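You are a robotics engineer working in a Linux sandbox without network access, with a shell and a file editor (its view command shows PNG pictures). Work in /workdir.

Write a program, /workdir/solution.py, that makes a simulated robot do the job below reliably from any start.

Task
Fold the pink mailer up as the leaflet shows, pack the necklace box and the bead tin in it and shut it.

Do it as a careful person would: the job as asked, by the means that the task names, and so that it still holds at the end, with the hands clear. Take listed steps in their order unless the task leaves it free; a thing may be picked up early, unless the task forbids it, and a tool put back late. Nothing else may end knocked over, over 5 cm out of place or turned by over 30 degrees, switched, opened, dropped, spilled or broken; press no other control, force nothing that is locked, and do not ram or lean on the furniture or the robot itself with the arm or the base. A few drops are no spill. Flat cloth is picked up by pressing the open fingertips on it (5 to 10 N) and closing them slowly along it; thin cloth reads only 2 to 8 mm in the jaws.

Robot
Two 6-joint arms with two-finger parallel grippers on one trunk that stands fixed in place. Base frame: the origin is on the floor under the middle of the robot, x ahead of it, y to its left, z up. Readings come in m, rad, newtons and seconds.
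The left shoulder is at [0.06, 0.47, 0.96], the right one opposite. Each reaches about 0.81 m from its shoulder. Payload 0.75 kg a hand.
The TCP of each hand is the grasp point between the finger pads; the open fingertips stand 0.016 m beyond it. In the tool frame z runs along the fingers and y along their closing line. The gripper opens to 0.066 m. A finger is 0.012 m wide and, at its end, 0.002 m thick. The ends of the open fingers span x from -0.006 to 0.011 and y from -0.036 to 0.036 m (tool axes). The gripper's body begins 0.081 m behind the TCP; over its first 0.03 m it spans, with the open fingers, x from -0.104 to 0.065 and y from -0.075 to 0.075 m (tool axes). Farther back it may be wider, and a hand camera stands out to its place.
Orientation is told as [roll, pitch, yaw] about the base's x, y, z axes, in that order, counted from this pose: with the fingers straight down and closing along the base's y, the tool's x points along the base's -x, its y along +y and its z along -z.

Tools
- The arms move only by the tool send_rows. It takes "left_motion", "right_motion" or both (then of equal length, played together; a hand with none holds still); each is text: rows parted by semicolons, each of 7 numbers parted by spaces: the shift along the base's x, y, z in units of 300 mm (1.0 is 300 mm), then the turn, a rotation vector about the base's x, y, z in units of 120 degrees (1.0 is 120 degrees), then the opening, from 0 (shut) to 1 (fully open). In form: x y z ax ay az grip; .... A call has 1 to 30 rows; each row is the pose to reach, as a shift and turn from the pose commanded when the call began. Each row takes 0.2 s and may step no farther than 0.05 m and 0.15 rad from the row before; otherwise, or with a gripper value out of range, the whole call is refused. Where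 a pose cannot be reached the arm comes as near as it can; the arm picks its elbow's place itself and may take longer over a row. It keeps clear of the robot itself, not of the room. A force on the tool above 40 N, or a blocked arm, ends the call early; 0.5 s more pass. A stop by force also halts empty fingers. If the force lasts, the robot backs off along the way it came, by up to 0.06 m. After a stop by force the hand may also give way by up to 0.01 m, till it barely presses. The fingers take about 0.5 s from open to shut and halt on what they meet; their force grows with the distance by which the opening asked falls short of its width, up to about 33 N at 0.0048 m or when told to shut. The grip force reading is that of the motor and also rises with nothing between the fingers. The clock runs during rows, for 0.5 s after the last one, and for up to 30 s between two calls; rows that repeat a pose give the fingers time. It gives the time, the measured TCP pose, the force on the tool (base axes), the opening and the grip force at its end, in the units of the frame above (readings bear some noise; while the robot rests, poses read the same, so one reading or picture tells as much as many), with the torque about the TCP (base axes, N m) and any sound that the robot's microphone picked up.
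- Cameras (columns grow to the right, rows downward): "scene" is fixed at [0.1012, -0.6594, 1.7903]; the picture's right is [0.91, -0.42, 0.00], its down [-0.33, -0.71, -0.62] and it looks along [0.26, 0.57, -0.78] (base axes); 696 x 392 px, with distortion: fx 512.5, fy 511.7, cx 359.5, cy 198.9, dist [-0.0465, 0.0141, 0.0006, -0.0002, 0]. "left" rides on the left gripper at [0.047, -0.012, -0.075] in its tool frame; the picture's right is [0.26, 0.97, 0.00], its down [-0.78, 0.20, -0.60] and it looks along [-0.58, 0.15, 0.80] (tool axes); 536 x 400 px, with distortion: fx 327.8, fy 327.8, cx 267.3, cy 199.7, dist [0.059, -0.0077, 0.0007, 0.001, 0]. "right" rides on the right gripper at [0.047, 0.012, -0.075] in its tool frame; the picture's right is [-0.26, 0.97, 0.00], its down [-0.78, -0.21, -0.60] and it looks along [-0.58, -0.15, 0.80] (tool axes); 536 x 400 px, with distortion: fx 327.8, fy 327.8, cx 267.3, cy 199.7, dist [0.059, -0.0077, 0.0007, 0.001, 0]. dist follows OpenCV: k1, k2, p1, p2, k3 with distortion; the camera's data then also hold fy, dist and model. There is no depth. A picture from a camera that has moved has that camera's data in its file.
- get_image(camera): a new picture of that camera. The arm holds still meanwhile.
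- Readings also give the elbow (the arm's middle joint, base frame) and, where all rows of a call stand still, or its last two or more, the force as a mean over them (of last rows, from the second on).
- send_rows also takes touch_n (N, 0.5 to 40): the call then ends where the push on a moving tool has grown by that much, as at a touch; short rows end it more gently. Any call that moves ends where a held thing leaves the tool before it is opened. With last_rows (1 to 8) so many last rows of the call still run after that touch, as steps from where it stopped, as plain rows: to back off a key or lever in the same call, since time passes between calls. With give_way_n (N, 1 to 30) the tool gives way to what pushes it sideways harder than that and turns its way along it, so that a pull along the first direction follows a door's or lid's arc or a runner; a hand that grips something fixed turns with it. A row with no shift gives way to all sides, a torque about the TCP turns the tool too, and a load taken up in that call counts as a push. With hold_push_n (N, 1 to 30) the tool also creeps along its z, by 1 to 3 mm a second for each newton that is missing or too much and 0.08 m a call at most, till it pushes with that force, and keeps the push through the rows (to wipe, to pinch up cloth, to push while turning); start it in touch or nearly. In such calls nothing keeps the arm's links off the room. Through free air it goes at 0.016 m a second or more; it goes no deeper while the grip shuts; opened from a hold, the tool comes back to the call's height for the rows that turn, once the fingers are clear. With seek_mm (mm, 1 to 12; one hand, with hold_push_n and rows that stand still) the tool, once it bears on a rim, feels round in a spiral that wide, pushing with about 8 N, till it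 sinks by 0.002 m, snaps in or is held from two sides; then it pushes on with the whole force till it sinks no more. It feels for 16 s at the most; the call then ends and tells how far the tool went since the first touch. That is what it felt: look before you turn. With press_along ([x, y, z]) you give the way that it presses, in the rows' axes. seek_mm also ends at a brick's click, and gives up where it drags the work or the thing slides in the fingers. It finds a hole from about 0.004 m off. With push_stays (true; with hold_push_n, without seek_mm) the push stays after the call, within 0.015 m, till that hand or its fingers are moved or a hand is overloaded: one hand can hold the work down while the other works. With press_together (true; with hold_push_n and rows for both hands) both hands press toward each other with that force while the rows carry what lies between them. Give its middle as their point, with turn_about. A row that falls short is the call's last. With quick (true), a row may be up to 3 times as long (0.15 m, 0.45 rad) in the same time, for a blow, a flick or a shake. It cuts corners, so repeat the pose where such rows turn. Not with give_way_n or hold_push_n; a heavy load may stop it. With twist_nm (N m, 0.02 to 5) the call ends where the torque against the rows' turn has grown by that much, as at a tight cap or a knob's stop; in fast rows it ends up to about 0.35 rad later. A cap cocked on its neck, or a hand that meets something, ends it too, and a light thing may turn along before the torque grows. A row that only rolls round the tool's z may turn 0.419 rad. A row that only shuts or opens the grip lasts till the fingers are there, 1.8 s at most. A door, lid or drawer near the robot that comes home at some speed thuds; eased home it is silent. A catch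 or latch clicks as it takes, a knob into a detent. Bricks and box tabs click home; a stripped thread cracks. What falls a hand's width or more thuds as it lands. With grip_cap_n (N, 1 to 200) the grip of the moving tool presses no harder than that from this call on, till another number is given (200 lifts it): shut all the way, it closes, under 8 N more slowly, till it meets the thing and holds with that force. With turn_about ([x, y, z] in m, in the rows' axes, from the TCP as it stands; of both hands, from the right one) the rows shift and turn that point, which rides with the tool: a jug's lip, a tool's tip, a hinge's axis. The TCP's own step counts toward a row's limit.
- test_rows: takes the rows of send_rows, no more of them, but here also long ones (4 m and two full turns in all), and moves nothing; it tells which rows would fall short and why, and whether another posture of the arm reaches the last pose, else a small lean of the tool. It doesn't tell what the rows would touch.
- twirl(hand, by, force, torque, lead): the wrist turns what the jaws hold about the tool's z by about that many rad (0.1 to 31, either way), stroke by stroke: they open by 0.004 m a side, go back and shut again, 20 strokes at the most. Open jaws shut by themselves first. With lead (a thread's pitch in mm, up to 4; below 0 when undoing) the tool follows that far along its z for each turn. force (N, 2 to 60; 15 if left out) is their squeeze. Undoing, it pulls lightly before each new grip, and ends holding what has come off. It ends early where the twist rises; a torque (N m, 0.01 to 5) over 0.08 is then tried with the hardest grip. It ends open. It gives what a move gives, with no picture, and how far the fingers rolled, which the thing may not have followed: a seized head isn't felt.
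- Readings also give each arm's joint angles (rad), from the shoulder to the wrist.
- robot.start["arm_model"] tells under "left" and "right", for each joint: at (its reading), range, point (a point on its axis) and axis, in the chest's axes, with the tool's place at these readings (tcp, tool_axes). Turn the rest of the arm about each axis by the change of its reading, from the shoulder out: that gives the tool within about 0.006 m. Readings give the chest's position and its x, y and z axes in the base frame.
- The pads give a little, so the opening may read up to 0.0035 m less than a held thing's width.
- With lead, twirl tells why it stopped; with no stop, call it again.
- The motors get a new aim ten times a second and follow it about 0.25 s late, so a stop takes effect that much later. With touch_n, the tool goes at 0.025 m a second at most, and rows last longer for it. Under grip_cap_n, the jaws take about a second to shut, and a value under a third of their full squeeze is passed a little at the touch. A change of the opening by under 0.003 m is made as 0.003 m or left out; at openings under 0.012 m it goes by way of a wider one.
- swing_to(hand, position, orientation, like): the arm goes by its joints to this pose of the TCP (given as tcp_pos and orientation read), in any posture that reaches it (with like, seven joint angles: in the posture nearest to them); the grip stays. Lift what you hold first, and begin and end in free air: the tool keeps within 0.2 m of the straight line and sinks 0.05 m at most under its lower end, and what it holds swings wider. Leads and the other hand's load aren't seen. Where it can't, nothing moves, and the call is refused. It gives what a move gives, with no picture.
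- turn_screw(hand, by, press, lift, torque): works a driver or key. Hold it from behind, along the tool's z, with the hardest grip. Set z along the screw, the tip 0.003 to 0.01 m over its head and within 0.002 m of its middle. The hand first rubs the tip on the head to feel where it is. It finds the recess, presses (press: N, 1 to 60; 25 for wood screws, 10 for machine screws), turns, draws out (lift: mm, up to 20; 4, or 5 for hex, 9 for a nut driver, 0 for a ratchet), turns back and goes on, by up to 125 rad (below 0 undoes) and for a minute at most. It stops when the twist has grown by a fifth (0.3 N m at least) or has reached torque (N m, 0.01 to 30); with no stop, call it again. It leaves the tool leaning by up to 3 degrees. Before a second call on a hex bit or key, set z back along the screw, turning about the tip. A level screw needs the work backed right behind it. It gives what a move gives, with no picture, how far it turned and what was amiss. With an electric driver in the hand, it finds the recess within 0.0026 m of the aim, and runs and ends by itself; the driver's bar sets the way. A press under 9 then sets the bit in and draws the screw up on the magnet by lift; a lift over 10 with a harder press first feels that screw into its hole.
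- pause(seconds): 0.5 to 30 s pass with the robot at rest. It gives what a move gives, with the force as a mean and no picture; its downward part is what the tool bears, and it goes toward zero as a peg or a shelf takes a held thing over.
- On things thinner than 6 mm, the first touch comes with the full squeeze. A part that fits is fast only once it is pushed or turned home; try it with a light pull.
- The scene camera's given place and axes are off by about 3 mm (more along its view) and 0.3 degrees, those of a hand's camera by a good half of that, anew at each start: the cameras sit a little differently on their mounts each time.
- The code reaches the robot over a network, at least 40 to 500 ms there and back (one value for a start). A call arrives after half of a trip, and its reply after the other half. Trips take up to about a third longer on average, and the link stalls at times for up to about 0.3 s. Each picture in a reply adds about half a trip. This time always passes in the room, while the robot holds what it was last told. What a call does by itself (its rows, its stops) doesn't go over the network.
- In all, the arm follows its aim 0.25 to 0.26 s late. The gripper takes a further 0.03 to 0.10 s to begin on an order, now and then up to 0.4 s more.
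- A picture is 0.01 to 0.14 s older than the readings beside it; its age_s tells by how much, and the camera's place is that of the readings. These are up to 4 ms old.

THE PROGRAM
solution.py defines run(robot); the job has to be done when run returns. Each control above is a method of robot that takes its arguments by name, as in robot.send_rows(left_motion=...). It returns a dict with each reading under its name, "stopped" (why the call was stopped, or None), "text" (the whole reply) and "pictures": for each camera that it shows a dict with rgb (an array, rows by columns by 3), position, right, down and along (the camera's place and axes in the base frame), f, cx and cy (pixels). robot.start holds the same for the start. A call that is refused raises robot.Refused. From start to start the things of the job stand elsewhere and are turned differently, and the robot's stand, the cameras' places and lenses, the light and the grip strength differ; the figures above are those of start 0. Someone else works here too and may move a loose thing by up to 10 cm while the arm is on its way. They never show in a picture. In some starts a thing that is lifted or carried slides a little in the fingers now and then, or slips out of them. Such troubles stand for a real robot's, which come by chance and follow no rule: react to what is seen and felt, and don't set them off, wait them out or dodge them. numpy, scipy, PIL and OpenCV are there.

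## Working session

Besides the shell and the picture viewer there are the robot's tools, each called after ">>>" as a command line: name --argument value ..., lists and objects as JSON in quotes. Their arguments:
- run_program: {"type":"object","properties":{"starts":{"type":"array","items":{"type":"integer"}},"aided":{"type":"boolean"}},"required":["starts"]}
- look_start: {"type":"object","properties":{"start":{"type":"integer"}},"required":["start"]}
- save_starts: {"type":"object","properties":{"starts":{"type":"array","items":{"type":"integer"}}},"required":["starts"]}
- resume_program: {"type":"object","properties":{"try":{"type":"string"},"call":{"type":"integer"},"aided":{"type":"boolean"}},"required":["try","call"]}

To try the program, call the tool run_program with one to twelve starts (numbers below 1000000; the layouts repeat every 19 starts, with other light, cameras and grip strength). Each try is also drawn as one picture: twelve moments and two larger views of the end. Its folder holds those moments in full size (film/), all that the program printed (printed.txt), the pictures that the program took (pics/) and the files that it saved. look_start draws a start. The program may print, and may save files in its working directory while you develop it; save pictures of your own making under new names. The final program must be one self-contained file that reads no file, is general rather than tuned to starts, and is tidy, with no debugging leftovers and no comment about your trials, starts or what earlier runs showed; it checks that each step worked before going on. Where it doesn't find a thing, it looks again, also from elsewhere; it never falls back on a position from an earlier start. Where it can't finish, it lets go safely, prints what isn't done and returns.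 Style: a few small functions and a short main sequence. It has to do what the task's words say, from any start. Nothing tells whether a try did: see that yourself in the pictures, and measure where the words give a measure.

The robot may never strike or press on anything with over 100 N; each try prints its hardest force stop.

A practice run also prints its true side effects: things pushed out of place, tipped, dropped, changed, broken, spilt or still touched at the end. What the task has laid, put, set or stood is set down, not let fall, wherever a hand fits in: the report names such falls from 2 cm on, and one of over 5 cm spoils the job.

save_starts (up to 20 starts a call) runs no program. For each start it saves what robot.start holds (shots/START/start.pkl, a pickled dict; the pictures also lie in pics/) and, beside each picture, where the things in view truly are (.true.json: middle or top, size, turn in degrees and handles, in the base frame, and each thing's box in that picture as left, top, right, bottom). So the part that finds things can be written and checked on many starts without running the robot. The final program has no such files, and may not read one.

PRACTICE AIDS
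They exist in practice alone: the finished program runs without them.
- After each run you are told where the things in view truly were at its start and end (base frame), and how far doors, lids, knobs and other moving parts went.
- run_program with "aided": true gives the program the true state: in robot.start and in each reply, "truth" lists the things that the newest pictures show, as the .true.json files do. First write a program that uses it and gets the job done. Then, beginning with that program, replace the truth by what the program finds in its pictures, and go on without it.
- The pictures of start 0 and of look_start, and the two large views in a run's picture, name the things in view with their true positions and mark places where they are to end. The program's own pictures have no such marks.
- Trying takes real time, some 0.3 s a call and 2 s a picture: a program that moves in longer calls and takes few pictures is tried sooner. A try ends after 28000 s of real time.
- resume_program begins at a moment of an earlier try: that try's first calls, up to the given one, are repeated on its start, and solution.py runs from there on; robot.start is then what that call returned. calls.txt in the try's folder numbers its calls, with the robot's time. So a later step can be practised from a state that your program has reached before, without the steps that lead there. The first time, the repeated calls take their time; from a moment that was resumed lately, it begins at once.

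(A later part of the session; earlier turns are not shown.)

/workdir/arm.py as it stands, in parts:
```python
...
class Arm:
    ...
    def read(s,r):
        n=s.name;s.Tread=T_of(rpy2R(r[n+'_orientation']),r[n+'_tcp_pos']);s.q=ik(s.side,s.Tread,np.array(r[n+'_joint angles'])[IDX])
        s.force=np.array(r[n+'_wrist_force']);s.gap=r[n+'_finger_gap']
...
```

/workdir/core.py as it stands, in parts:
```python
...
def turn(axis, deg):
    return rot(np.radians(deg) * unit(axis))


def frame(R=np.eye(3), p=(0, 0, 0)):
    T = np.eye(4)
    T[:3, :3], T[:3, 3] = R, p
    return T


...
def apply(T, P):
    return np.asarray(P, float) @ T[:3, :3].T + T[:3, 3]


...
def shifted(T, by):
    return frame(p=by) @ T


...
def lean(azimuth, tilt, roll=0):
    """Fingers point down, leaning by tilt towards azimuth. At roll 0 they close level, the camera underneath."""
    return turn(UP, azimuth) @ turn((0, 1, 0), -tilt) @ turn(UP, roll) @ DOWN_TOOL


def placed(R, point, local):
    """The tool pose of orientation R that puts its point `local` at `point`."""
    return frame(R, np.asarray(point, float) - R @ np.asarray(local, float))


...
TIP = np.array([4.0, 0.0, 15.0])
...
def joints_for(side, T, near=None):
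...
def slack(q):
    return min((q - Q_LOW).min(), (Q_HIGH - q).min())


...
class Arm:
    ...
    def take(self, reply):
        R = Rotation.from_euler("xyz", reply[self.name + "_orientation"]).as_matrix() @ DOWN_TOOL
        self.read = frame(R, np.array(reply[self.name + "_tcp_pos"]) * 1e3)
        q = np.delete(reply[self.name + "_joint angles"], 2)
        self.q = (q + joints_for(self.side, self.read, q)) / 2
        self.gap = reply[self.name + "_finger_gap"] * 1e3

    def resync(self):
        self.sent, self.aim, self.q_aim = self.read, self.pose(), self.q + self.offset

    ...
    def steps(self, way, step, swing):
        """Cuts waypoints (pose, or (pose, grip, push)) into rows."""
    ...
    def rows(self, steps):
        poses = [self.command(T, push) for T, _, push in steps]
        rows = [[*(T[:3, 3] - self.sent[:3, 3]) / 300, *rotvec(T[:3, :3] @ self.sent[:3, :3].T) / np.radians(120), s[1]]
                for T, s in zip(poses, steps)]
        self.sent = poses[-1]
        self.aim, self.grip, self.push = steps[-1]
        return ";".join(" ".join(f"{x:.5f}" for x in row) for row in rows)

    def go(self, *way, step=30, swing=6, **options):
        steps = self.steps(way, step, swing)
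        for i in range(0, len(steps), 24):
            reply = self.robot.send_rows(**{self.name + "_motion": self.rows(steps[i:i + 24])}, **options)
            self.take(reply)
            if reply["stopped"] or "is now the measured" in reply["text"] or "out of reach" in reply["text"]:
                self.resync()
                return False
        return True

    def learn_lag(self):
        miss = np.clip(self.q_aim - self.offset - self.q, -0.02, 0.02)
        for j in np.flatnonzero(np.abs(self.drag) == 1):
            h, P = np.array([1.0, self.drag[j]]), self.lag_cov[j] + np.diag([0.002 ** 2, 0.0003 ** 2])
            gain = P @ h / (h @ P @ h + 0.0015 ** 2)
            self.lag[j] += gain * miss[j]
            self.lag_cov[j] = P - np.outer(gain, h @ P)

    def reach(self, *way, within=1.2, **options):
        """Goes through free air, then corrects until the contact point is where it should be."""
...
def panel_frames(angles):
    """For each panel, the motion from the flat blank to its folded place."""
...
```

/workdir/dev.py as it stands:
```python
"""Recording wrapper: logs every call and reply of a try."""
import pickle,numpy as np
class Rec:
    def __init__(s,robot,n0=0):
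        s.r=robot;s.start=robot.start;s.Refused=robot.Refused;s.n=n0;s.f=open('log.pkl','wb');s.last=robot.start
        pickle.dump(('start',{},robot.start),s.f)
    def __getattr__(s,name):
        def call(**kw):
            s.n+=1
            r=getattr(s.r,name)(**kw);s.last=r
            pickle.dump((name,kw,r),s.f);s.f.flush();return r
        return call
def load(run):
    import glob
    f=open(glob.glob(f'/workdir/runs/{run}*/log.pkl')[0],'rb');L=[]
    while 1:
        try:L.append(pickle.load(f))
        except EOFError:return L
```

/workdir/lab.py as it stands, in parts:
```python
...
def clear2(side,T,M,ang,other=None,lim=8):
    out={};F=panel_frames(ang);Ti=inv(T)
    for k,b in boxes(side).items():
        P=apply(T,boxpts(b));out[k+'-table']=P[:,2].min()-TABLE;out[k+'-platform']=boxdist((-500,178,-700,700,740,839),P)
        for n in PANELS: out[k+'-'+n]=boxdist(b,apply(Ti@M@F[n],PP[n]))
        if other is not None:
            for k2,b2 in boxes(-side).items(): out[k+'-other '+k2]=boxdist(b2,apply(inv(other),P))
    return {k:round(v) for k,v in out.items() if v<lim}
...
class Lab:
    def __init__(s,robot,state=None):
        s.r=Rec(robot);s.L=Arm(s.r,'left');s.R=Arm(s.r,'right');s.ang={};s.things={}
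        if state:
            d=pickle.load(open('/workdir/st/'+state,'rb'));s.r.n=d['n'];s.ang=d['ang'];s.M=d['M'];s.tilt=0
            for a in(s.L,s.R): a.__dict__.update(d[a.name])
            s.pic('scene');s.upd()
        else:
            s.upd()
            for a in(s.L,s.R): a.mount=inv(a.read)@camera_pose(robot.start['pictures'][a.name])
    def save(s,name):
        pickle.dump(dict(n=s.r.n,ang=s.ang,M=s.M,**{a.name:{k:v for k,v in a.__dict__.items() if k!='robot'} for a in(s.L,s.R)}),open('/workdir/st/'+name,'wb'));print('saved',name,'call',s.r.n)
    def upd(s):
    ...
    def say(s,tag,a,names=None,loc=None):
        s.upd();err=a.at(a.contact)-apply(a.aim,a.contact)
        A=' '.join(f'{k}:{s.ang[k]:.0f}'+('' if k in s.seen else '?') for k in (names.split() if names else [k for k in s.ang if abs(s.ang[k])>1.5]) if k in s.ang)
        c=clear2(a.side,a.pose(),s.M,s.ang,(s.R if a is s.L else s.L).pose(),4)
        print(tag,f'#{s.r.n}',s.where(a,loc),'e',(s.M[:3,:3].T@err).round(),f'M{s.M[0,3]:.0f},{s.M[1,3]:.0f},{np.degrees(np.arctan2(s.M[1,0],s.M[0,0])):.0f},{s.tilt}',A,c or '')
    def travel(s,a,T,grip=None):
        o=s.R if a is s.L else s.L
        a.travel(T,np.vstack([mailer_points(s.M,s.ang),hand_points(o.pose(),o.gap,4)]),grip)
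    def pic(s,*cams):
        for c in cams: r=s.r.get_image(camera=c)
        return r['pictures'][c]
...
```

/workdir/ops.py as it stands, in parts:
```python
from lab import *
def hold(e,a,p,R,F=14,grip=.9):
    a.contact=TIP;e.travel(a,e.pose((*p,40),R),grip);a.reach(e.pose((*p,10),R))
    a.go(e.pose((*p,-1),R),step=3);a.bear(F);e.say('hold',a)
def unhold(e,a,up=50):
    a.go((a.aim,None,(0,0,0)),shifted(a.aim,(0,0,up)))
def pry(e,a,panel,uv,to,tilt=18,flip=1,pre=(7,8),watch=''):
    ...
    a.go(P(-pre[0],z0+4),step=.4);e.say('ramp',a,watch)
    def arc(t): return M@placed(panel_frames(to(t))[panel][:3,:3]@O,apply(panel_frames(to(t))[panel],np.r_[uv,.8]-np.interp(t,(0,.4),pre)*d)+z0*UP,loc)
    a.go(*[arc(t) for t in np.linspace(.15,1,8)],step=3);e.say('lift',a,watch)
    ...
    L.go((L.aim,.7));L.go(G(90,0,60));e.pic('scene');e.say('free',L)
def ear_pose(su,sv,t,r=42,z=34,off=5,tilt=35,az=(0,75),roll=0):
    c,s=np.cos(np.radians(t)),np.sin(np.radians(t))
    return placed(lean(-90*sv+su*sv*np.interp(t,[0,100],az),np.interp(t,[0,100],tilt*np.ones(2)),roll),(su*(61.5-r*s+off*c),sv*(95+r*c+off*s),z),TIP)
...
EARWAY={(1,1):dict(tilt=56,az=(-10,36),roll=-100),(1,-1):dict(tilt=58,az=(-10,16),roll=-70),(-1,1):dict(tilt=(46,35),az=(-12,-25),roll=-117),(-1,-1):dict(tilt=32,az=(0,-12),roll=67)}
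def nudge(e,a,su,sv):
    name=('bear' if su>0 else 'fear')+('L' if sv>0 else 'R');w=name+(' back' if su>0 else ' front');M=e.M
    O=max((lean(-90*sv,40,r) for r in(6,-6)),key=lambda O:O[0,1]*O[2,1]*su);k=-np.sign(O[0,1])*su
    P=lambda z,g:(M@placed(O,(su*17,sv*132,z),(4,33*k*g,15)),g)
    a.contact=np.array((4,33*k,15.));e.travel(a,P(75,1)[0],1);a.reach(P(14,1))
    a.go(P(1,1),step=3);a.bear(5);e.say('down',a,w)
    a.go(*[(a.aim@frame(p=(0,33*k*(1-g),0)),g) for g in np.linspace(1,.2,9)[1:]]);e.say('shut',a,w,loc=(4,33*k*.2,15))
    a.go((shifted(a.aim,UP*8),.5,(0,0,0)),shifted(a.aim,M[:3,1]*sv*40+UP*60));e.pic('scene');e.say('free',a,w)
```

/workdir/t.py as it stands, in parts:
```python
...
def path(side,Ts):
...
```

```bash
cd /workdir; python - <<'E'
import dev,numpy as np
L=dev.load('028');o=''
for i,(n,k,r) in enumerate(L):
    if 144<=i+129<=153 and 'left_wrist_force' in r: o+=f"{i+129}:{r['right_wrist_force'][2]:.0f}/{r['right_tcp_pos'][2]*1e3-750:.1f} "
print(o)
s=open('core.py').read()
a=s.index("            if reply[\"stopped\"] or");b=s.index("    def learn_lag")
s=s[:a]+'''            if reply["stopped"] or "out of reach" in reply["text"]:
                self.resync()
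                if reply["stopped"]:
                    self.other.resume(reply)
                return False
        return True

    def resume(self, reply):
        """A stop of either arm ends the push of both: takes it up again."""
        self.take(reply)
        self.sent = self.read
        if self.push.any():
            self.take(self.robot.send_rows(**{self.name + "_motion": self.rows(self.steps([self.aim], 30, 6))}))

'''+s[b:]
open('core.py','w').write(s)
s=open('lab.py').read()
s=s.replace("s.ang={};s.things={}","s.ang={};s.things={};s.L.other=s.R;s.R.other=s.L").replace("if k!='robot'","if k not in('robot','other')")
open('lab.py','w').write(s)
s=open('ops.py').read()
a=s.index("def ear_pose");b=s.index("def nudge")
s=s[:a]+'''EARWAY={(1,1):((-5,35,35),(54,55,55),(0,0,0)),(1,-1):((-5,6,9),(50,54,60),(-45,-57,-69)),(-1,1):((-12,-18,-25),(46,40,35),(-117,)*3),(-1,-1):((0,-6,-12),(32,)*3,(67,)*3)}
def ear_pose(su,sv,t,r=44,z=0):
    c,s=np.cos(np.radians(t)),np.sin(np.radians(t));az,tilt,roll,h=[np.interp(t,(0,55,112),k) for k in EARWAY[su,sv]+((32,40,40) if su>0 else (22,30,34),)]
    return placed(lean((su*az-90)*sv,tilt,roll),(su*(61.5-r*s+5*c),sv*(95+r*c+5*s),h+z),TIP)
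def ear(e,a,su,sv,peak=116):
    a.contact=TIP;name=('bear' if su>0 else 'fear')+('L' if sv>0 else 'R');w=name+(' back' if su>0 else ' front');M=e.M
    P=lambda *k:M@ear_pose(su,sv,*k)
    e.travel(a,P(-12,75,25),0);a.reach(P(-12))
    a.go(*[P(t) for t in np.linspace(0,50,5)],step=8);e.say('mid',a,w);a.learn_lag()
    a.go(*[P(t) for t in np.linspace(60,peak,6)],step=8);e.say('peak',a,w)
    e.r.pause(seconds=10);a.go(*[P(t) for t in np.linspace(peak,50,5)],P(50,70,25),step=10);e.pic('scene');e.say('rest',a,w)
'''+s[b:]
s=s.replace("np.linspace(1,.2,9)","np.linspace(1,.27,9)").replace("33*k*.2","33*k*.27").replace("F=14,grip","F=18,grip")
open('ops.py','w').write(s)
E
cat > solution.py <<'E'
import sys;sys.path.insert(0,'/workdir')
from ops import *
def run(robot):
    e=Lab(robot,'d1');L,R=e.L,e.R
    for su in(-1,1): nudge(e,L,su,1);ear(e,L,su,1)
    hold(e,L,(0,195),lean(-90,30));unhold(e,R)
    for su in(-1,1): nudge(e,R,su,-1);ear(e,R,su,-1)
    e.save('d2');e.say('all',R)
E
```

```text
144:9/8.2 145:9/8.2 146:8/8.2 147:8/8.2 148:8/8.2 149:9/8.2 150:8/8.2 151:9/8.4 153:8/8.3 
```

>>> resume_program --try "027_start10" --call 129 --aided true

```text
start 10: the program ran to its end; ended at 523 s after 107 calls; force stops 0; side effects: order box left inner is still touched; picture: runs/030_start10/film.png
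truly, at the start (base frame, m): pink mailer middle [0.315, 0.112, 0.741], turned -89.0 degrees; necklace box middle [0.33, -0.316, 0.758], turned 129.0 degrees; pink mailer inside top [0.319, 0.112, 0.743], turned -89.0 degrees; bead tin middle [0.415, -0.257, 0.757], turned -55.0 degrees; pink mailer front wall middle [0.222, 0.11, 0.741], turned to 0.0 degrees (shut 90.0, open 0.0); pink mailer right outer wall middle [0.317, -0.018, 0.741], turned to 0.0 degrees (shut 90.0, open 0.0); pink mailer right front ear middle [0.226, -0.012, 0.741], turned to -0.0 degrees (shut 90.0, open 0.0); pink mailer right wall top middle [0.318, -0.052, 0.741], turned to 0.0 degrees (shut 90.0, open 0.0); pink mailer right inner wall middle [0.319, -0.087, 0.741], turned to 0.0 degrees (shut 90.0, open 0.0); pink mailer back wall middle [0.408, 0.114, 0.741], turned to -0.0 degrees (shut 90.0, open 0.0); pink mailer right back ear middle [0.409, -0.008, 0.741], turned to 0.0 degrees (shut 90.0, open 0.0); blue bead board middle [0.362, -0.294, 0.744], turned 125.0 degrees; pink mailer left front ear middle [0.22, 0.233, 0.741], turned to -0.0 degrees (shut 90.0, open 0.0); pink mailer left outer wall middle [0.312, 0.242, 0.741], turned to 0.0 degrees (shut 90.0, open 0.0); pink mailer left back ear middle [0.404, 0.237, 0.741], turned to 0.0 degrees (shut 90.0, open 0.0); pink mailer left wall top middle [0.311, 0.277, 0.741], turned to 0.0 degrees (shut 90.0, open 0.0)
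truly, at the end (base frame, m): pink mailer middle [0.348, 0.131, 0.742], turned -104.0 degrees; necklace box middle [0.33, -0.316, 0.758], turned 129.0 degrees; pink mailer inside top [0.352, 0.13, 0.743], turned -104.0 degrees; bead tin middle [0.415, -0.257, 0.757], turned -55.0 degrees; pink mailer left inner wall middle [0.396, 0.324, 0.741], turned to 0.2 degrees (shut 90.0, open 0.0); pink mailer left wall top middle [0.388, 0.291, 0.741], turned to -0.2 degrees (shut 90.0, open 0.0); pink mailer left outer wall middle [0.379, 0.257, 0.742], turned to -0.0 degrees (shut 90.0, open 0.0); pink mailer right wall top middle [0.309, -0.029, 0.742], turned to 0.0 degrees (shut 90.0, open 0.0); pink mailer right outer wall middle [0.317, 0.005, 0.742], turned to 0.0 degrees (shut 90.0, open 0.0); pink mailer right front ear middle [0.283, 0.038, 0.775], turned to 67.1 degrees (shut 90.0, open 0.0); pink mailer right inner wall middle [0.3, -0.062, 0.742], turned to -0.0 degrees (shut 90.0, open 0.0); pink mailer left front ear middle [0.334, 0.242, 0.775], turned to 70.4 degrees (shut 90.0, open 0.0); pink mailer right back ear middle [0.407, -0.009, 0.75], turned to -1.3 degrees (shut 90.0, open 0.0); pink mailer left back ear middle [0.454, 0.214, 0.775], turned to 66.2 degrees (shut 90.0, open 0.0); pink mailer front wall middle [0.284, 0.147, 0.772], turned to 81.3 degrees (shut 90.0, open 0.0); pink mailer right lid wing middle [0.499, -0.02, 0.76], turned to 0.5 degrees (shut 90.0, open 0.0)
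truly, parts that move: pink mailer front wall turns from 90 (shut) to 0 (open) degrees: 0 at the start, 0 to 88.6 on the way, 81.3 at the end; pink mailer right outer wall turns from 90 (shut) to 0 (open) degrees: 0 at the start, -0.1 to 1.1 on the way, 0 at the end; pink mailer right front ear turns from 90 (shut) to 0 (open) degrees: -0 at the start, -5 to 114.5 on the way, 67.1 at the end; pink mailer right wall top turns from 90 (shut) to 0 (open) degrees: 0 at the start, -0.1 to 0.2 on the way, 0 at the end; pink mailer right inner wall turns from 90 (shut) to 0 (open) degrees: 0 at the start, 0 to 0.1 on the way, -0 at the end; pink mailer back wall turns from 90 (shut) to 0 (open) degrees: -0 at the start, -0 to 89.5 on the way, 17.4 at the end; pink mailer right back ear turns from 90 (shut) to 0 (open) degrees: 0 at the start, -9.9 to 0 on the way, -1.3 at the end; pink mailer left front ear turns from 90 (shut) to 0 (open) degrees: -0 at the start, -1.7 to 120.3 on the way, 70.4 at the end
down #138 [-15.4 131.9   3.1] e [ 2. -0. -0.] M395,129,-2,0 fearL:-2 front:86 
shut #139 [-18.9 133.5   3. ] e [-3.  2. -1.] M394,129,-2,0 fearL:44 front:86 
free #141 [  3.6 178.7  60.4] e [ 4.  4. -1.] M399,128,-3,0 fearL:19 front:86? 
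mid #152 [-32.4 128.6  29.9] e [-1.  1.  1.] M399,128,-3,0 fearL:53 front:86 
peak #153 [-18.   83.5  34.1] e [2. 3. 0.] M399,128,-3,0 fearL:120 front:85 
rest #156 [ -8.3 146.9  54.7] e [3. 3. 0.] M399,128,-3,0 fearL:71 front:82 
travel left 6 0.68 [ 0.2  0.5  1.9  0.9  0.9 -2.2]
down #167 [ 17.5 132.    2.2] e [ 1. -0. -1.] M399,128,-3,0 bearL:-0 back:82 
shut #168 [ 26.5 131.8   2.7] e [ 5. -0. -0.] M397,128,-2,0 bearL:40 back:84 
free #170 [  4.6 174.8  59.7] e [-1.  1. -1.] M393,128,-1,0 bearL:17 back:84? 
mid #177 [ 30.8 129.2  37. ] e [-0.  2. -2.] M393,128,-1,1 bearL:53 back:90 
peak #178 [19.1 83.5 38. ] e [-1.  3. -2.] M393,128,-1,0 bearL:112 back:76 
rest #181 [  9.9 143.6  64.2] e [-1. -0. -0.] M393,128,-1,0 bearL:67 back:76 
hold #188 [  2.6 195.1   2.8] e [ 3.  0. -0.] M393,128,-1,0 front:81? fearR:-5 back:76? bearR:-10 fearL:71 bearL:67 
down #199 [ -16.  -129.5    6.4] e [ 1.  3. -0.] M393,128,-1,0 fearR:-5 front:80 
shut #200 [ -25.  -130.4    5.8] e [-8.  2. -1.] M393,128,-1,0 fearR:36 front:88 
free #202 [   9.3 -174.9   63.3] e [ 4.  0. -2.] M395,129,-1,0 fearR:15 front:88? 
mid #208 [ -32.7 -128.    27.9] e [-2. -1. -1.] M395,129,-1,0 fearR:46 front:89 
peak #209 [-14.6 -83.6  33.5] e [ 5. -3. -1.] M395,129,-1,0 fearR:113 front:81 
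rest #212 [  -6.7 -144.1   55.4] e [ 4. -0.  1.] M395,129,-1,0 fearR:67 front:81 
down #220 [  55.8 -135.3    6.2] e [13. -6. -0.] M378,129,-5,0 bearR:-1 back:15 
shut #221 [ 102.8 -120.8   10.9] e [10. -5.  4.] M348,131,-14,0 bearR:-0 back:6 
free #223 [  61.2 -159.6   58.2] e [-17.   2.  -7.] M348,131,-14,0 bearR:-1 back:17 
mid #232 [  29.9 -126.4   37.9] e [-1.  1. -1.] M348,131,-14,0 bearR:-1 back:17 
peak #233 [ 20.3 -78.8  39.9] e [ 0.  1. -0.] M348,131,-14,0 bearR:-1 back:17 
rest #236 [  11.9 -142.8   63.7] e [ 1.  1. -1.] M348,131,-14,0 bearR:-1 back:17? 
saved d2 call 236
all #236 [  11.9 -142.8   63.7] e [ 1.  1. -1.] M348,131,-14,0 front:81 fearR:67 back:17? fearL:70 bearL:66 lid:-9?
```

```bash
cd /workdir; python - <<'E'
s=open('ops.py').read()
s=s.replace("P=lambda z,g:(M@placed(O,(su*17,sv*132,z),(4,33*k*g,15)),g)","u=max(15,su*apply(panel_frames(e.ang)[name],(su*106,sv*152,0))[0]-56);print('u',u)\n    P=lambda z,g,v=132:(M@placed(O,(su*u,sv*v,z),(4,33*k*g,15)),g)")
s=s.replace("e.travel(a,P(75,1)[0],1);a.reach(P(14,1))","e.travel(a,P(35,1,180)[0],1);a.reach(P(20,1,165));a.go(P(12,1),step=10)")
open('ops.py','w').write(s)
E
cat > solution.py <<'E'
import sys;sys.path.insert(0,'/workdir')
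from ops import *
def run(robot):
    e=Lab(robot,'d1');L,R=e.L,e.R
    for su in(-1,1): nudge(e,L,su,1);ear(e,L,su,1)
    hold(e,L,(0,195),lean(-90,30));unhold(e,R);e.save('d1b')
    for su in(-1,1): nudge(e,R,su,-1);ear(e,R,su,-1)
    e.save('d2');e.say('all',R)
E
cat > t3.py <<'E'
from ops import *
np.set_printoptions(precision=2)
def cage(sv,tilt,fl,flip): return turn((1,0,0),-sv*tilt)@turn((0,1,0),-fl)@lean(0,0,flip)
for sv in(-1,1):
  for X,y,a in((400,130,-10),(380,200,-10),(400,280,-10))[:2+(sv>0)]:
    M=frame(turn(UP,a),(X,y,TABLE))
    for fl in(0,15,30):
      o=[]
      for flip in(0,180):
        Ts=[M@placed(cage(sv,t,fl,flip),(0,sv*v,z),TIP) for t,v,z in((50,190,60),(45,110,90),(45,85,45),(20,90,35),(0,95,28))]
        Q=np.array([joints_for(sv,T) for T in Ts]);c={}
        for T in Ts: c.update(clear2(sv,T,M,dict(back=84,front=84),None,15))
        o+=[round(min(slack(q) for q in Q),2),np.abs(np.diff(Q,axis=0)).max().round(1),c]
      print(sv,X,y,fl,*o)
print(cage(-1,45,0,0))
E
python t3.py
```

```text
-1 400 130 0 -0.06 1.0 {'d405-wingR': -21, 'd405-lid': -15, 'd405-tuck': 0} -0.2 6.2 {'cam-wingR': 12, 'cam-lid': 14}
-1 400 130 15 -0.05 2.7 {'d405-wingR': 1, 'd405-lid': 0, 'd405-tuck': 9} -0.07 3.4 {}
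-1 400 130 30 -0.14 4.9 {} 0.14 1.4 {'d405-platform': 7}
-1 380 200 0 -0.16 1.1 {'d405-wingR': -21, 'd405-lid': -15, 'd405-tuck': 0} -0.16 5.2 {'cam-wingR': 12, 'cam-lid': 14}
-1 380 200 15 -0.17 3.3 {'d405-wingR': 1, 'd405-lid': 0, 'd405-tuck': 9} -0.17 3.4 {}
-1 380 200 30 -0.2 5.3 {} -0.21 1.0 {'d405-platform': 9}
1 400 130 0 0.58 0.6 {'d405-wingL': -19, 'd405-lid': -15, 'd405-tuck': 0} -0.14 5.7 {'cam-wingL': 12, 'cam-lid': 14}
1 400 130 15 0.27 1.0 {'d405-wingL': 1, 'd405-lid': 0, 'd405-tuck': 9} 0.04 5.3 {}
1 400 130 30 0.04 3.7 {} 0.06 3.9 {}
1 380 200 0 0.6 0.6 {'d405-wingL': -19, 'd405-lid': -15, 'd405-tuck': 0} 0.06 5.7 {'cam-wingL': 12, 'cam-lid': 14}
1 380 200 15 0.27 1.2 {'d405-wingL': 1, 'd405-lid': 0, 'd405-tuck': 9} 0.26 5.0 {}
1 380 200 30 0.11 4.1 {} 0.12 4.3 {}
1 400 280 0 0.51 0.6 {'d405-wingL': -19, 'd405-lid': -15, 'd405-tuck': 0} -0.15 5.7 {'cam-wingL': 12, 'cam-lid': 14}
1 400 280 15 0.23 1.0 {'d405-wingL': 1, 'd405-lid': 0, 'd405-tuck': 9} -0.05 5.2 {}
1 400 280 30 0.02 4.5 {} 0.04 4.6 {}
[[-1.    0.    0.  ]
 [ 0.    0.71  0.71]
 [ 0.    0.71 -0.71]]
```

>>> resume_program --try "027_start10" --call 129 --aided true

```text
start 10: the program ran to its end; ended at 521 s after 105 calls; force stops 0; side effects: order box left inner is still touched; picture: runs/031_start10/film.png
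truly, at the start (base frame, m): pink mailer middle [0.315, 0.112, 0.741], turned -89.0 degrees; necklace box middle [0.33, -0.316, 0.758], turned 129.0 degrees; pink mailer inside top [0.319, 0.112, 0.743], turned -89.0 degrees; bead tin middle [0.415, -0.257, 0.757], turned -55.0 degrees; pink mailer front wall middle [0.222, 0.11, 0.741], turned to 0.0 degrees (shut 90.0, open 0.0); pink mailer right outer wall middle [0.317, -0.018, 0.741], turned to 0.0 degrees (shut 90.0, open 0.0); pink mailer right front ear middle [0.226, -0.012, 0.741], turned to -0.0 degrees (shut 90.0, open 0.0); pink mailer right wall top middle [0.318, -0.052, 0.741], turned to 0.0 degrees (shut 90.0, open 0.0); pink mailer right inner wall middle [0.319, -0.087, 0.741], turned to 0.0 degrees (shut 90.0, open 0.0); pink mailer back wall middle [0.408, 0.114, 0.741], turned to -0.0 degrees (shut 90.0, open 0.0); pink mailer right back ear middle [0.409, -0.008, 0.741], turned to 0.0 degrees (shut 90.0, open 0.0); blue bead board middle [0.362, -0.294, 0.744], turned 125.0 degrees; pink mailer left front ear middle [0.22, 0.233, 0.741], turned to -0.0 degrees (shut 90.0, open 0.0); pink mailer left outer wall middle [0.312, 0.242, 0.741], turned to 0.0 degrees (shut 90.0, open 0.0); pink mailer left back ear middle [0.404, 0.237, 0.741], turned to 0.0 degrees (shut 90.0, open 0.0); pink mailer left wall top middle [0.311, 0.277, 0.741], turned to 0.0 degrees (shut 90.0, open 0.0)
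truly, at the end (base frame, m): pink mailer middle [0.395, 0.128, 0.742], turned -92.0 degrees; necklace box middle [0.33, -0.316, 0.758], turned 129.0 degrees; pink mailer inside top [0.399, 0.128, 0.743], turned -92.0 degrees; bead tin middle [0.415, -0.257, 0.757], turned -55.0 degrees; pink mailer left inner wall middle [0.4, 0.327, 0.741], turned to 0.3 degrees (shut 90.0, open 0.0); pink mailer left wall top middle [0.399, 0.293, 0.741], turned to -0.3 degrees (shut 90.0, open 0.0); pink mailer left outer wall middle [0.398, 0.258, 0.742], turned to 0.0 degrees (shut 90.0, open 0.0); pink mailer right back ear middle [0.434, 0.022, 0.776], turned to 67.5 degrees (shut 90.0, open 0.0); pink mailer right wall top middle [0.39, -0.037, 0.742], turned to 0.1 degrees (shut 90.0, open 0.0); pink mailer right outer wall middle [0.391, -0.002, 0.742], turned to 0.4 degrees (shut 90.0, open 0.0); pink mailer right front ear middle [0.351, 0.024, 0.775], turned to 67.1 degrees (shut 90.0, open 0.0); pink mailer right inner wall middle [0.39, -0.071, 0.742], turned to 0.0 degrees (shut 90.0, open 0.0); pink mailer right lid wing middle [0.477, 0.016, 0.863], turned to 0.5 degrees (shut 90.0, open 0.0); pink mailer left back ear middle [0.44, 0.232, 0.776], turned to 68.9 degrees (shut 90.0, open 0.0); pink mailer left front ear middle [0.356, 0.236, 0.775], turned to 65.2 degrees (shut 90.0, open 0.0); pink mailer left lid wing middle [0.483, 0.236, 0.863], turned to 0.0 degrees (shut 90.0, open 0.0)
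truly, parts that move: pink mailer front wall turns from 90 (shut) to 0 (open) degrees: 0 at the start, 0 to 88.3 on the way, 81.3 at the end; pink mailer right outer wall turns from 90 (shut) to 0 (open) degrees: 0 at the start, -0.1 to 1.9 on the way, 0.4 at the end; pink mailer right front ear turns from 90 (shut) to 0 (open) degrees: -0 at the start, -5 to 114.2 on the way, 67.1 at the end; pink mailer right wall top turns from 90 (shut) to 0 (open) degrees: 0 at the start, -0.1 to 0.1 on the way, 0.1 at the end; pink mailer right inner wall turns from 90 (shut) to 0 (open) degrees: 0 at the start, 0 to 0.1 on the way, 0 at the end; pink mailer back wall turns from 90 (shut) to 0 (open) degrees: -0 at the start, -0 to 93.1 on the way, 78.8 at the end; pink mailer right back ear turns from 90 (shut) to 0 (open) degrees: 0 at the start, -9.9 to 114.7 on the way, 67.5 at the end; pink mailer left front ear turns from 90 (shut) to 0 (open) degrees: -0 at the start, -1.7 to 119.1 on the way, 65.2 at the end
u 15
down #142 [-13.  131.    3.5] e [ 2. -1. -0.] M395,129,-2,0 fearL:-2 front:86 
shut #143 [-19.5 132.7   3.3] e [-3.  1. -1.] M397,129,-2,0 fearL:44 front:87 
free #145 [  1.1 177.7  63.1] e [4. 3. 1.] M401,128,-4,0 fearL:19 front:87? 
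mid #152 [-33.  127.6  26.9] e [-2.  1. -2.] M401,128,-4,0 fearL:54 front:86 
peak #153 [-16.8  82.2  35. ] e [3. 2. 1.] M401,128,-4,0 fearL:119 front:85 
rest #156 [ -8.  146.6  54.4] e [3. 3. 0.] M401,128,-4,0 fearL:70 front:82 
u 15
down #166 [ 16.1 131.5   2.4] e [ 1. -0. -0.] M401,128,-4,0 bearL:-0 back:80 
shut #167 [ 28.7 131.4   3.4] e [ 5. -0.  0.] M397,128,-2,0 bearL:38 back:85 
free #169 [  5.6 176.3  61. ] e [ 1.  2. -0.] M394,128,-2,0 bearL:16 back:85? 
mid #176 [ 31.  130.1  40. ] e [0. 3. 1.] M394,128,-2,2 bearL:48 back:93 
peak #177 [20.8 82.1 38.2] e [ 1.  2. -2.] M394,128,-2,0 bearL:116 back:78 
rest #180 [ 10.8 144.   63.4] e [-0.  0. -1.] M394,128,-2,0 bearL:69 back:78 
hold #187 [  2.2 195.6   2.5] e [2. 1. 0.] M394,128,-2,0 front:83? fearR:-5 back:78? bearR:-10 fearL:65 bearL:69 
saved d1b call 188
u 16.988563041821365
down #196 [ -16.  -129.7    6. ] e [1. 2. 0.] M394,128,-2,0 fearR:-5 front:83 
shut #197 [ -23.7 -130.4    5.9] e [-7.  2. -0.] M394,128,-2,0 fearR:36 front:87 
free #199 [   4.2 -174.2   63. ] e [ 1. -0. -1.] M395,128,-1,0 fearR:15 front:87? 
mid #207 [ -33.2 -127.8   27.7] e [-2. -1. -2.] M395,128,-1,0 fearR:46 front:88 
peak #208 [-14.3 -82.1  35.1] e [ 5. -2.  1.] M395,128,-1,0 fearR:113 front:81 
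rest #211 [  -9.3 -146.9   51.3] e [ 2. -3. -3.] M395,128,-1,0 fearR:67 front:81? 
u 25.950399236940825
down #220 [  26.6 -130.     6.5] e [ 1.  2. -0.] M395,128,-1,0 bearR:-10 back:78 
shut #221 [  31.1 -136.     6.7] e [ 6. -4. -0.] M396,128,-1,0 bearR:25 back:85 
free #223 [   7.6 -176.2   63.5] e [ 3. -2. -2.] M395,128,-2,0 bearR:8 back:85? 
mid #230 [  33.3 -131.5   34.5] e [ 2. -4. -5.] M395,128,-2,1 bearR:48 back:85 
peak #231 [ 18.1 -77.6  40.3] e [-2.  3.  0.] M395,128,-2,0 bearR:114 back:79 
rest #234 [   9.  -141.9   64. ] e [-2.  2. -0.] M395,128,-2,0 bearR:68 back:79? 
saved d2 call 234
all #234 [   9.  -141.9   64. ] e [-2.  2. -0.] M395,128,-2,0 front:81? fearR:67 back:79? bearR:68 fearL:65 bearL:69
```

```bash
cd /workdir
python - <<'E'
s=open('ops.py').read()
s=s.replace("placed(panel_frames(to(t))[panel][:3,:3]@O,","placed(O,")
s+='''def lift_strip(e,a,sv):
    n='L' if sv>0 else 'R';w=f'outer{n} top{n} inner{n} fear{n} bear{n} front back'
    A=lambda o,t:{'outer'+n:o,'top'+n:t,'inner'+n:t}
    P,z0=pry(e,a,'inner'+n,(0,229*sv),lambda t:A(0,20*t),watch=w)
    a.go(shifted(a.aim,e.M[:3,1]*30*sv),step=6);e.say('off',a,w);M=e.M
    flip=np.sign(a.contact[1]);O=lean(-90*sv,50,90*flip)
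    S=lambda p:M@placed(O,p,a.contact)
    e.travel(a,S((0,245*sv,30)));a.reach(S((0,240*sv,z0+5)));a.go(S((0,210*sv,z0+6)),step=5);e.say('under',a,w)
    for o,t in((10,10),(30,12),(50,14),(70,16),(90,18),(92,28)):
        a.go(S(apply(panel_frames(A(o,t))['inner'+n],(0,205*sv,-1))),step=8);e.say(o,a,w);a.learn_lag()
    e.pic('scene');e.r.pause(seconds=10)
    a.go(*[S(apply(panel_frames(A(o,14))['inner'+n],(0,205*sv,-1))) for o in(80,60,40)],step=10);a.go(shifted(a.aim,e.M[:3,1]*50*sv+UP*20));e.pic('scene');e.say('rest',a,w)
'''
open('ops.py','w').write(s)
E
cat > solution.py <<'E'
import sys;sys.path.insert(0,'/workdir')
from ops import *
def run(robot):
    e=Lab(robot,'d2');L,R=e.L,e.R
    lift_strip(e,R,-1);e.save('d3')
E
```

```text
(no output)
```

>>> resume_program --try "031_start10" --call 234 --aided true

```text
start 10: the program ran to its end; ended at 590 s after 32 calls; force stops 0; side effects: order box left inner is still touched; picture: runs/032_start10/film.png
truly, at the start (base frame, m): pink mailer middle [0.315, 0.112, 0.741], turned -89.0 degrees; necklace box middle [0.33, -0.316, 0.758], turned 129.0 degrees; pink mailer inside top [0.319, 0.112, 0.743], turned -89.0 degrees; bead tin middle [0.415, -0.257, 0.757], turned -55.0 degrees; pink mailer front wall middle [0.222, 0.11, 0.741], turned to 0.0 degrees (shut 90.0, open 0.0); pink mailer right outer wall middle [0.317, -0.018, 0.741], turned to 0.0 degrees (shut 90.0, open 0.0); pink mailer right front ear middle [0.226, -0.012, 0.741], turned to -0.0 degrees (shut 90.0, open 0.0); pink mailer right wall top middle [0.318, -0.052, 0.741], turned to 0.0 degrees (shut 90.0, open 0.0); pink mailer right inner wall middle [0.319, -0.087, 0.741], turned to 0.0 degrees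 (shut 90.0, open 0.0); pink mailer back wall middle [0.408, 0.114, 0.741], turned to -0.0 degrees (shut 90.0, open 0.0); pink mailer right back ear middle [0.409, -0.008, 0.741], turned to 0.0 degrees (shut 90.0, open 0.0); blue bead board middle [0.362, -0.294, 0.744], turned 125.0 degrees; pink mailer left front ear middle [0.22, 0.233, 0.741], turned to -0.0 degrees (shut 90.0, open 0.0); pink mailer left outer wall middle [0.312, 0.242, 0.741], turned to 0.0 degrees (shut 90.0, open 0.0); pink mailer left back ear middle [0.404, 0.237, 0.741], turned to 0.0 degrees (shut 90.0, open 0.0); pink mailer left wall top middle [0.311, 0.277, 0.741], turned to 0.0 degrees (shut 90.0, open 0.0)
truly, at the end (base frame, m): pink mailer middle [0.398, 0.129, 0.742], turned -91.0 degrees; necklace box middle [0.33, -0.316, 0.758], turned 129.0 degrees; pink mailer inside top [0.402, 0.129, 0.743], turned -91.0 degrees; bead tin middle [0.415, -0.257, 0.757], turned -55.0 degrees; pink mailer left inner wall middle [0.4, 0.328, 0.741], turned to 0.3 degrees (shut 90.0, open 0.0); pink mailer left wall top middle [0.4, 0.294, 0.741], turned to -0.3 degrees (shut 90.0, open 0.0); pink mailer left outer wall middle [0.4, 0.259, 0.742], turned to 0.0 degrees (shut 90.0, open 0.0); pink mailer left back ear middle [0.442, 0.234, 0.776], turned to 68.9 degrees (shut 90.0, open 0.0); pink mailer left front ear middle [0.358, 0.236, 0.775], turned to 65.2 degrees (shut 90.0, open 0.0); pink mailer right lid wing middle [0.483, 0.018, 0.863], turned to 0.5 degrees (shut 90.0, open 0.0); pink mailer right inner wall middle [0.396, -0.07, 0.742], turned to 0.0 degrees (shut 90.0, open 0.0); pink mailer right wall top middle [0.397, -0.036, 0.742], turned to -0.0 degrees (shut 90.0, open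 0.0); pink mailer right back ear middle [0.44, 0.023, 0.776], turned to 67.4 degrees (shut 90.0, open 0.0); pink mailer right front ear middle [0.356, 0.024, 0.775], turned to 67.0 degrees (shut 90.0, open 0.0); pink mailer right outer wall middle [0.397, -0.001, 0.742], turned to 0.0 degrees (shut 90.0, open 0.0); pink mailer left lid wing middle [0.485, 0.239, 0.863], turned to 0.0 degrees (shut 90.0, open 0.0)
truly, parts that move: pink mailer front wall turns from 90 (shut) to 0 (open) degrees: 0 at the start, 0 to 88.3 on the way, 81.3 at the end; pink mailer right outer wall turns from 90 (shut) to 0 (open) degrees: 0 at the start, -0.1 to 3.3 on the way, 0 at the end; pink mailer right front ear turns from 90 (shut) to 0 (open) degrees: -0 at the start, -5 to 114.2 on the way, 67 at the end; pink mailer right wall top turns from 90 (shut) to 0 (open) degrees: 0 at the start, -0.1 to 13.1 on the way, -0 at the end; pink mailer right inner wall turns from 90 (shut) to 0 (open) degrees: 0 at the start, 0 to 12.9 on the way, 0 at the end; pink mailer back wall turns from 90 (shut) to 0 (open) degrees: -0 at the start, -0 to 93.1 on the way, 78.8 at the end; pink mailer right back ear turns from 90 (shut) to 0 (open) degrees: 0 at the start, -9.9 to 114.7 on the way, 67.4 at the end; pink mailer left front ear turns from 90 (shut) to 0 (open) degrees: -0 at the start, -1.7 to 119.1 on the way, 65.2 at the end
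push #245 [   2.9 -231.1    0.9] e [ 3. -9.  2.] M395,128,-2,0 outerR:0 topR:0 innerR:0 fearR:67 bearR:68 front:81? back:79? 
ramp #246 [   1.  -230.1    2.2] e [ 6. -7. -2.] M396,129,-1,0 outerR:1 topR:0 innerR:0 fearR:67 bearR:68 front:81? back:79? 
lift #247 [   2.5 -222.1   35.5] e [  8. -12.  -2.] M397,129,-1,0 outerR:3 topR:13 innerR:13 fearR:67 bearR:67 front:81? back:79? 
off #248 [  -6.  -241.6   37.3] e [ 1. -2. -1.] M398,129,-1,0 outerR:0 topR:-0 innerR:0 fearR:67 bearR:67 front:81? back:79? 
under #255 [  -0.6 -208.7    5.4] e [-1.  1. -1.] M398,129,-1,0 outerR:0 topR:-0 innerR:0 fearR:67 bearR:67 front:81? back:79? 
10 #256 [   0.4 -198.9   32.1] e [0. 1. 1.] M398,129,-1,0 outerR:0 topR:-0 innerR:0 fearR:67 bearR:67 front:81? back:79? 
30 #257 [   1.  -180.4   65.6] e [ 1.  1. -0.] M398,129,-1,0 outerR:0 topR:-0 innerR:0 fearR:67 bearR:67 front:81? back:79? 
50 #258 [  -2.1 -151.6   91.1] e [-2.  0. -0.] M398,129,-1,0 outerR:0 topR:-0 innerR:0 fearR:67 bearR:67 front:81? back:79? 
70 #259 [  -0.5 -114.4  103.6] e [-0.  1. -0.] M398,129,-1,0 outerR:0 topR:-0 innerR:0? fearR:67 bearR:67 front:81? back:79? 
90 #260 [ -0.1 -77.1 102.9] e [-0. -1.  1.] M398,129,-1,0 outerR:0? topR:-0? innerR:0? fearR:67 bearR:67 front:81 back:79 
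92 #261 [  1.  -63.1  92.4] e [ 1. -0.  1.] M398,129,-1,0 outerR:0? topR:-0? innerR:0? fearR:67 bearR:67 front:81 back:79 
rest #266 [   2.5 -217.4  101.4] e [ 3. -1.  1.] M398,129,-1,0 outerR:0 topR:-0 innerR:0 fearR:67 bearR:67 front:81? back:79? 
saved d3 call 266
```

```bash
cd /workdir; ls; wc -l *.py
```

```text
__pycache__
arm.py
card.py
core.py
crop.py
dev.py
ex.py
flatfit.py
kin.py
lab.py
mont.py
old
ops.py
pics
pics.py
rect.py
runs
shots
show.sh
solution.py
st
start0
t.py
t2.py
t3.py
top.py
v
   62 arm.py
   44 card.py
  351 core.py
    5 crop.py
   18 dev.py
   61 ex.py
   58 flatfit.py
   33 kin.py
   75 lab.py
   14 mont.py
   72 ops.py
   11 pics.py
   18 rect.py
    5 solution.py
   28 t.py
   25 t2.py
   15 t3.py
   19 top.py
  914 total
```

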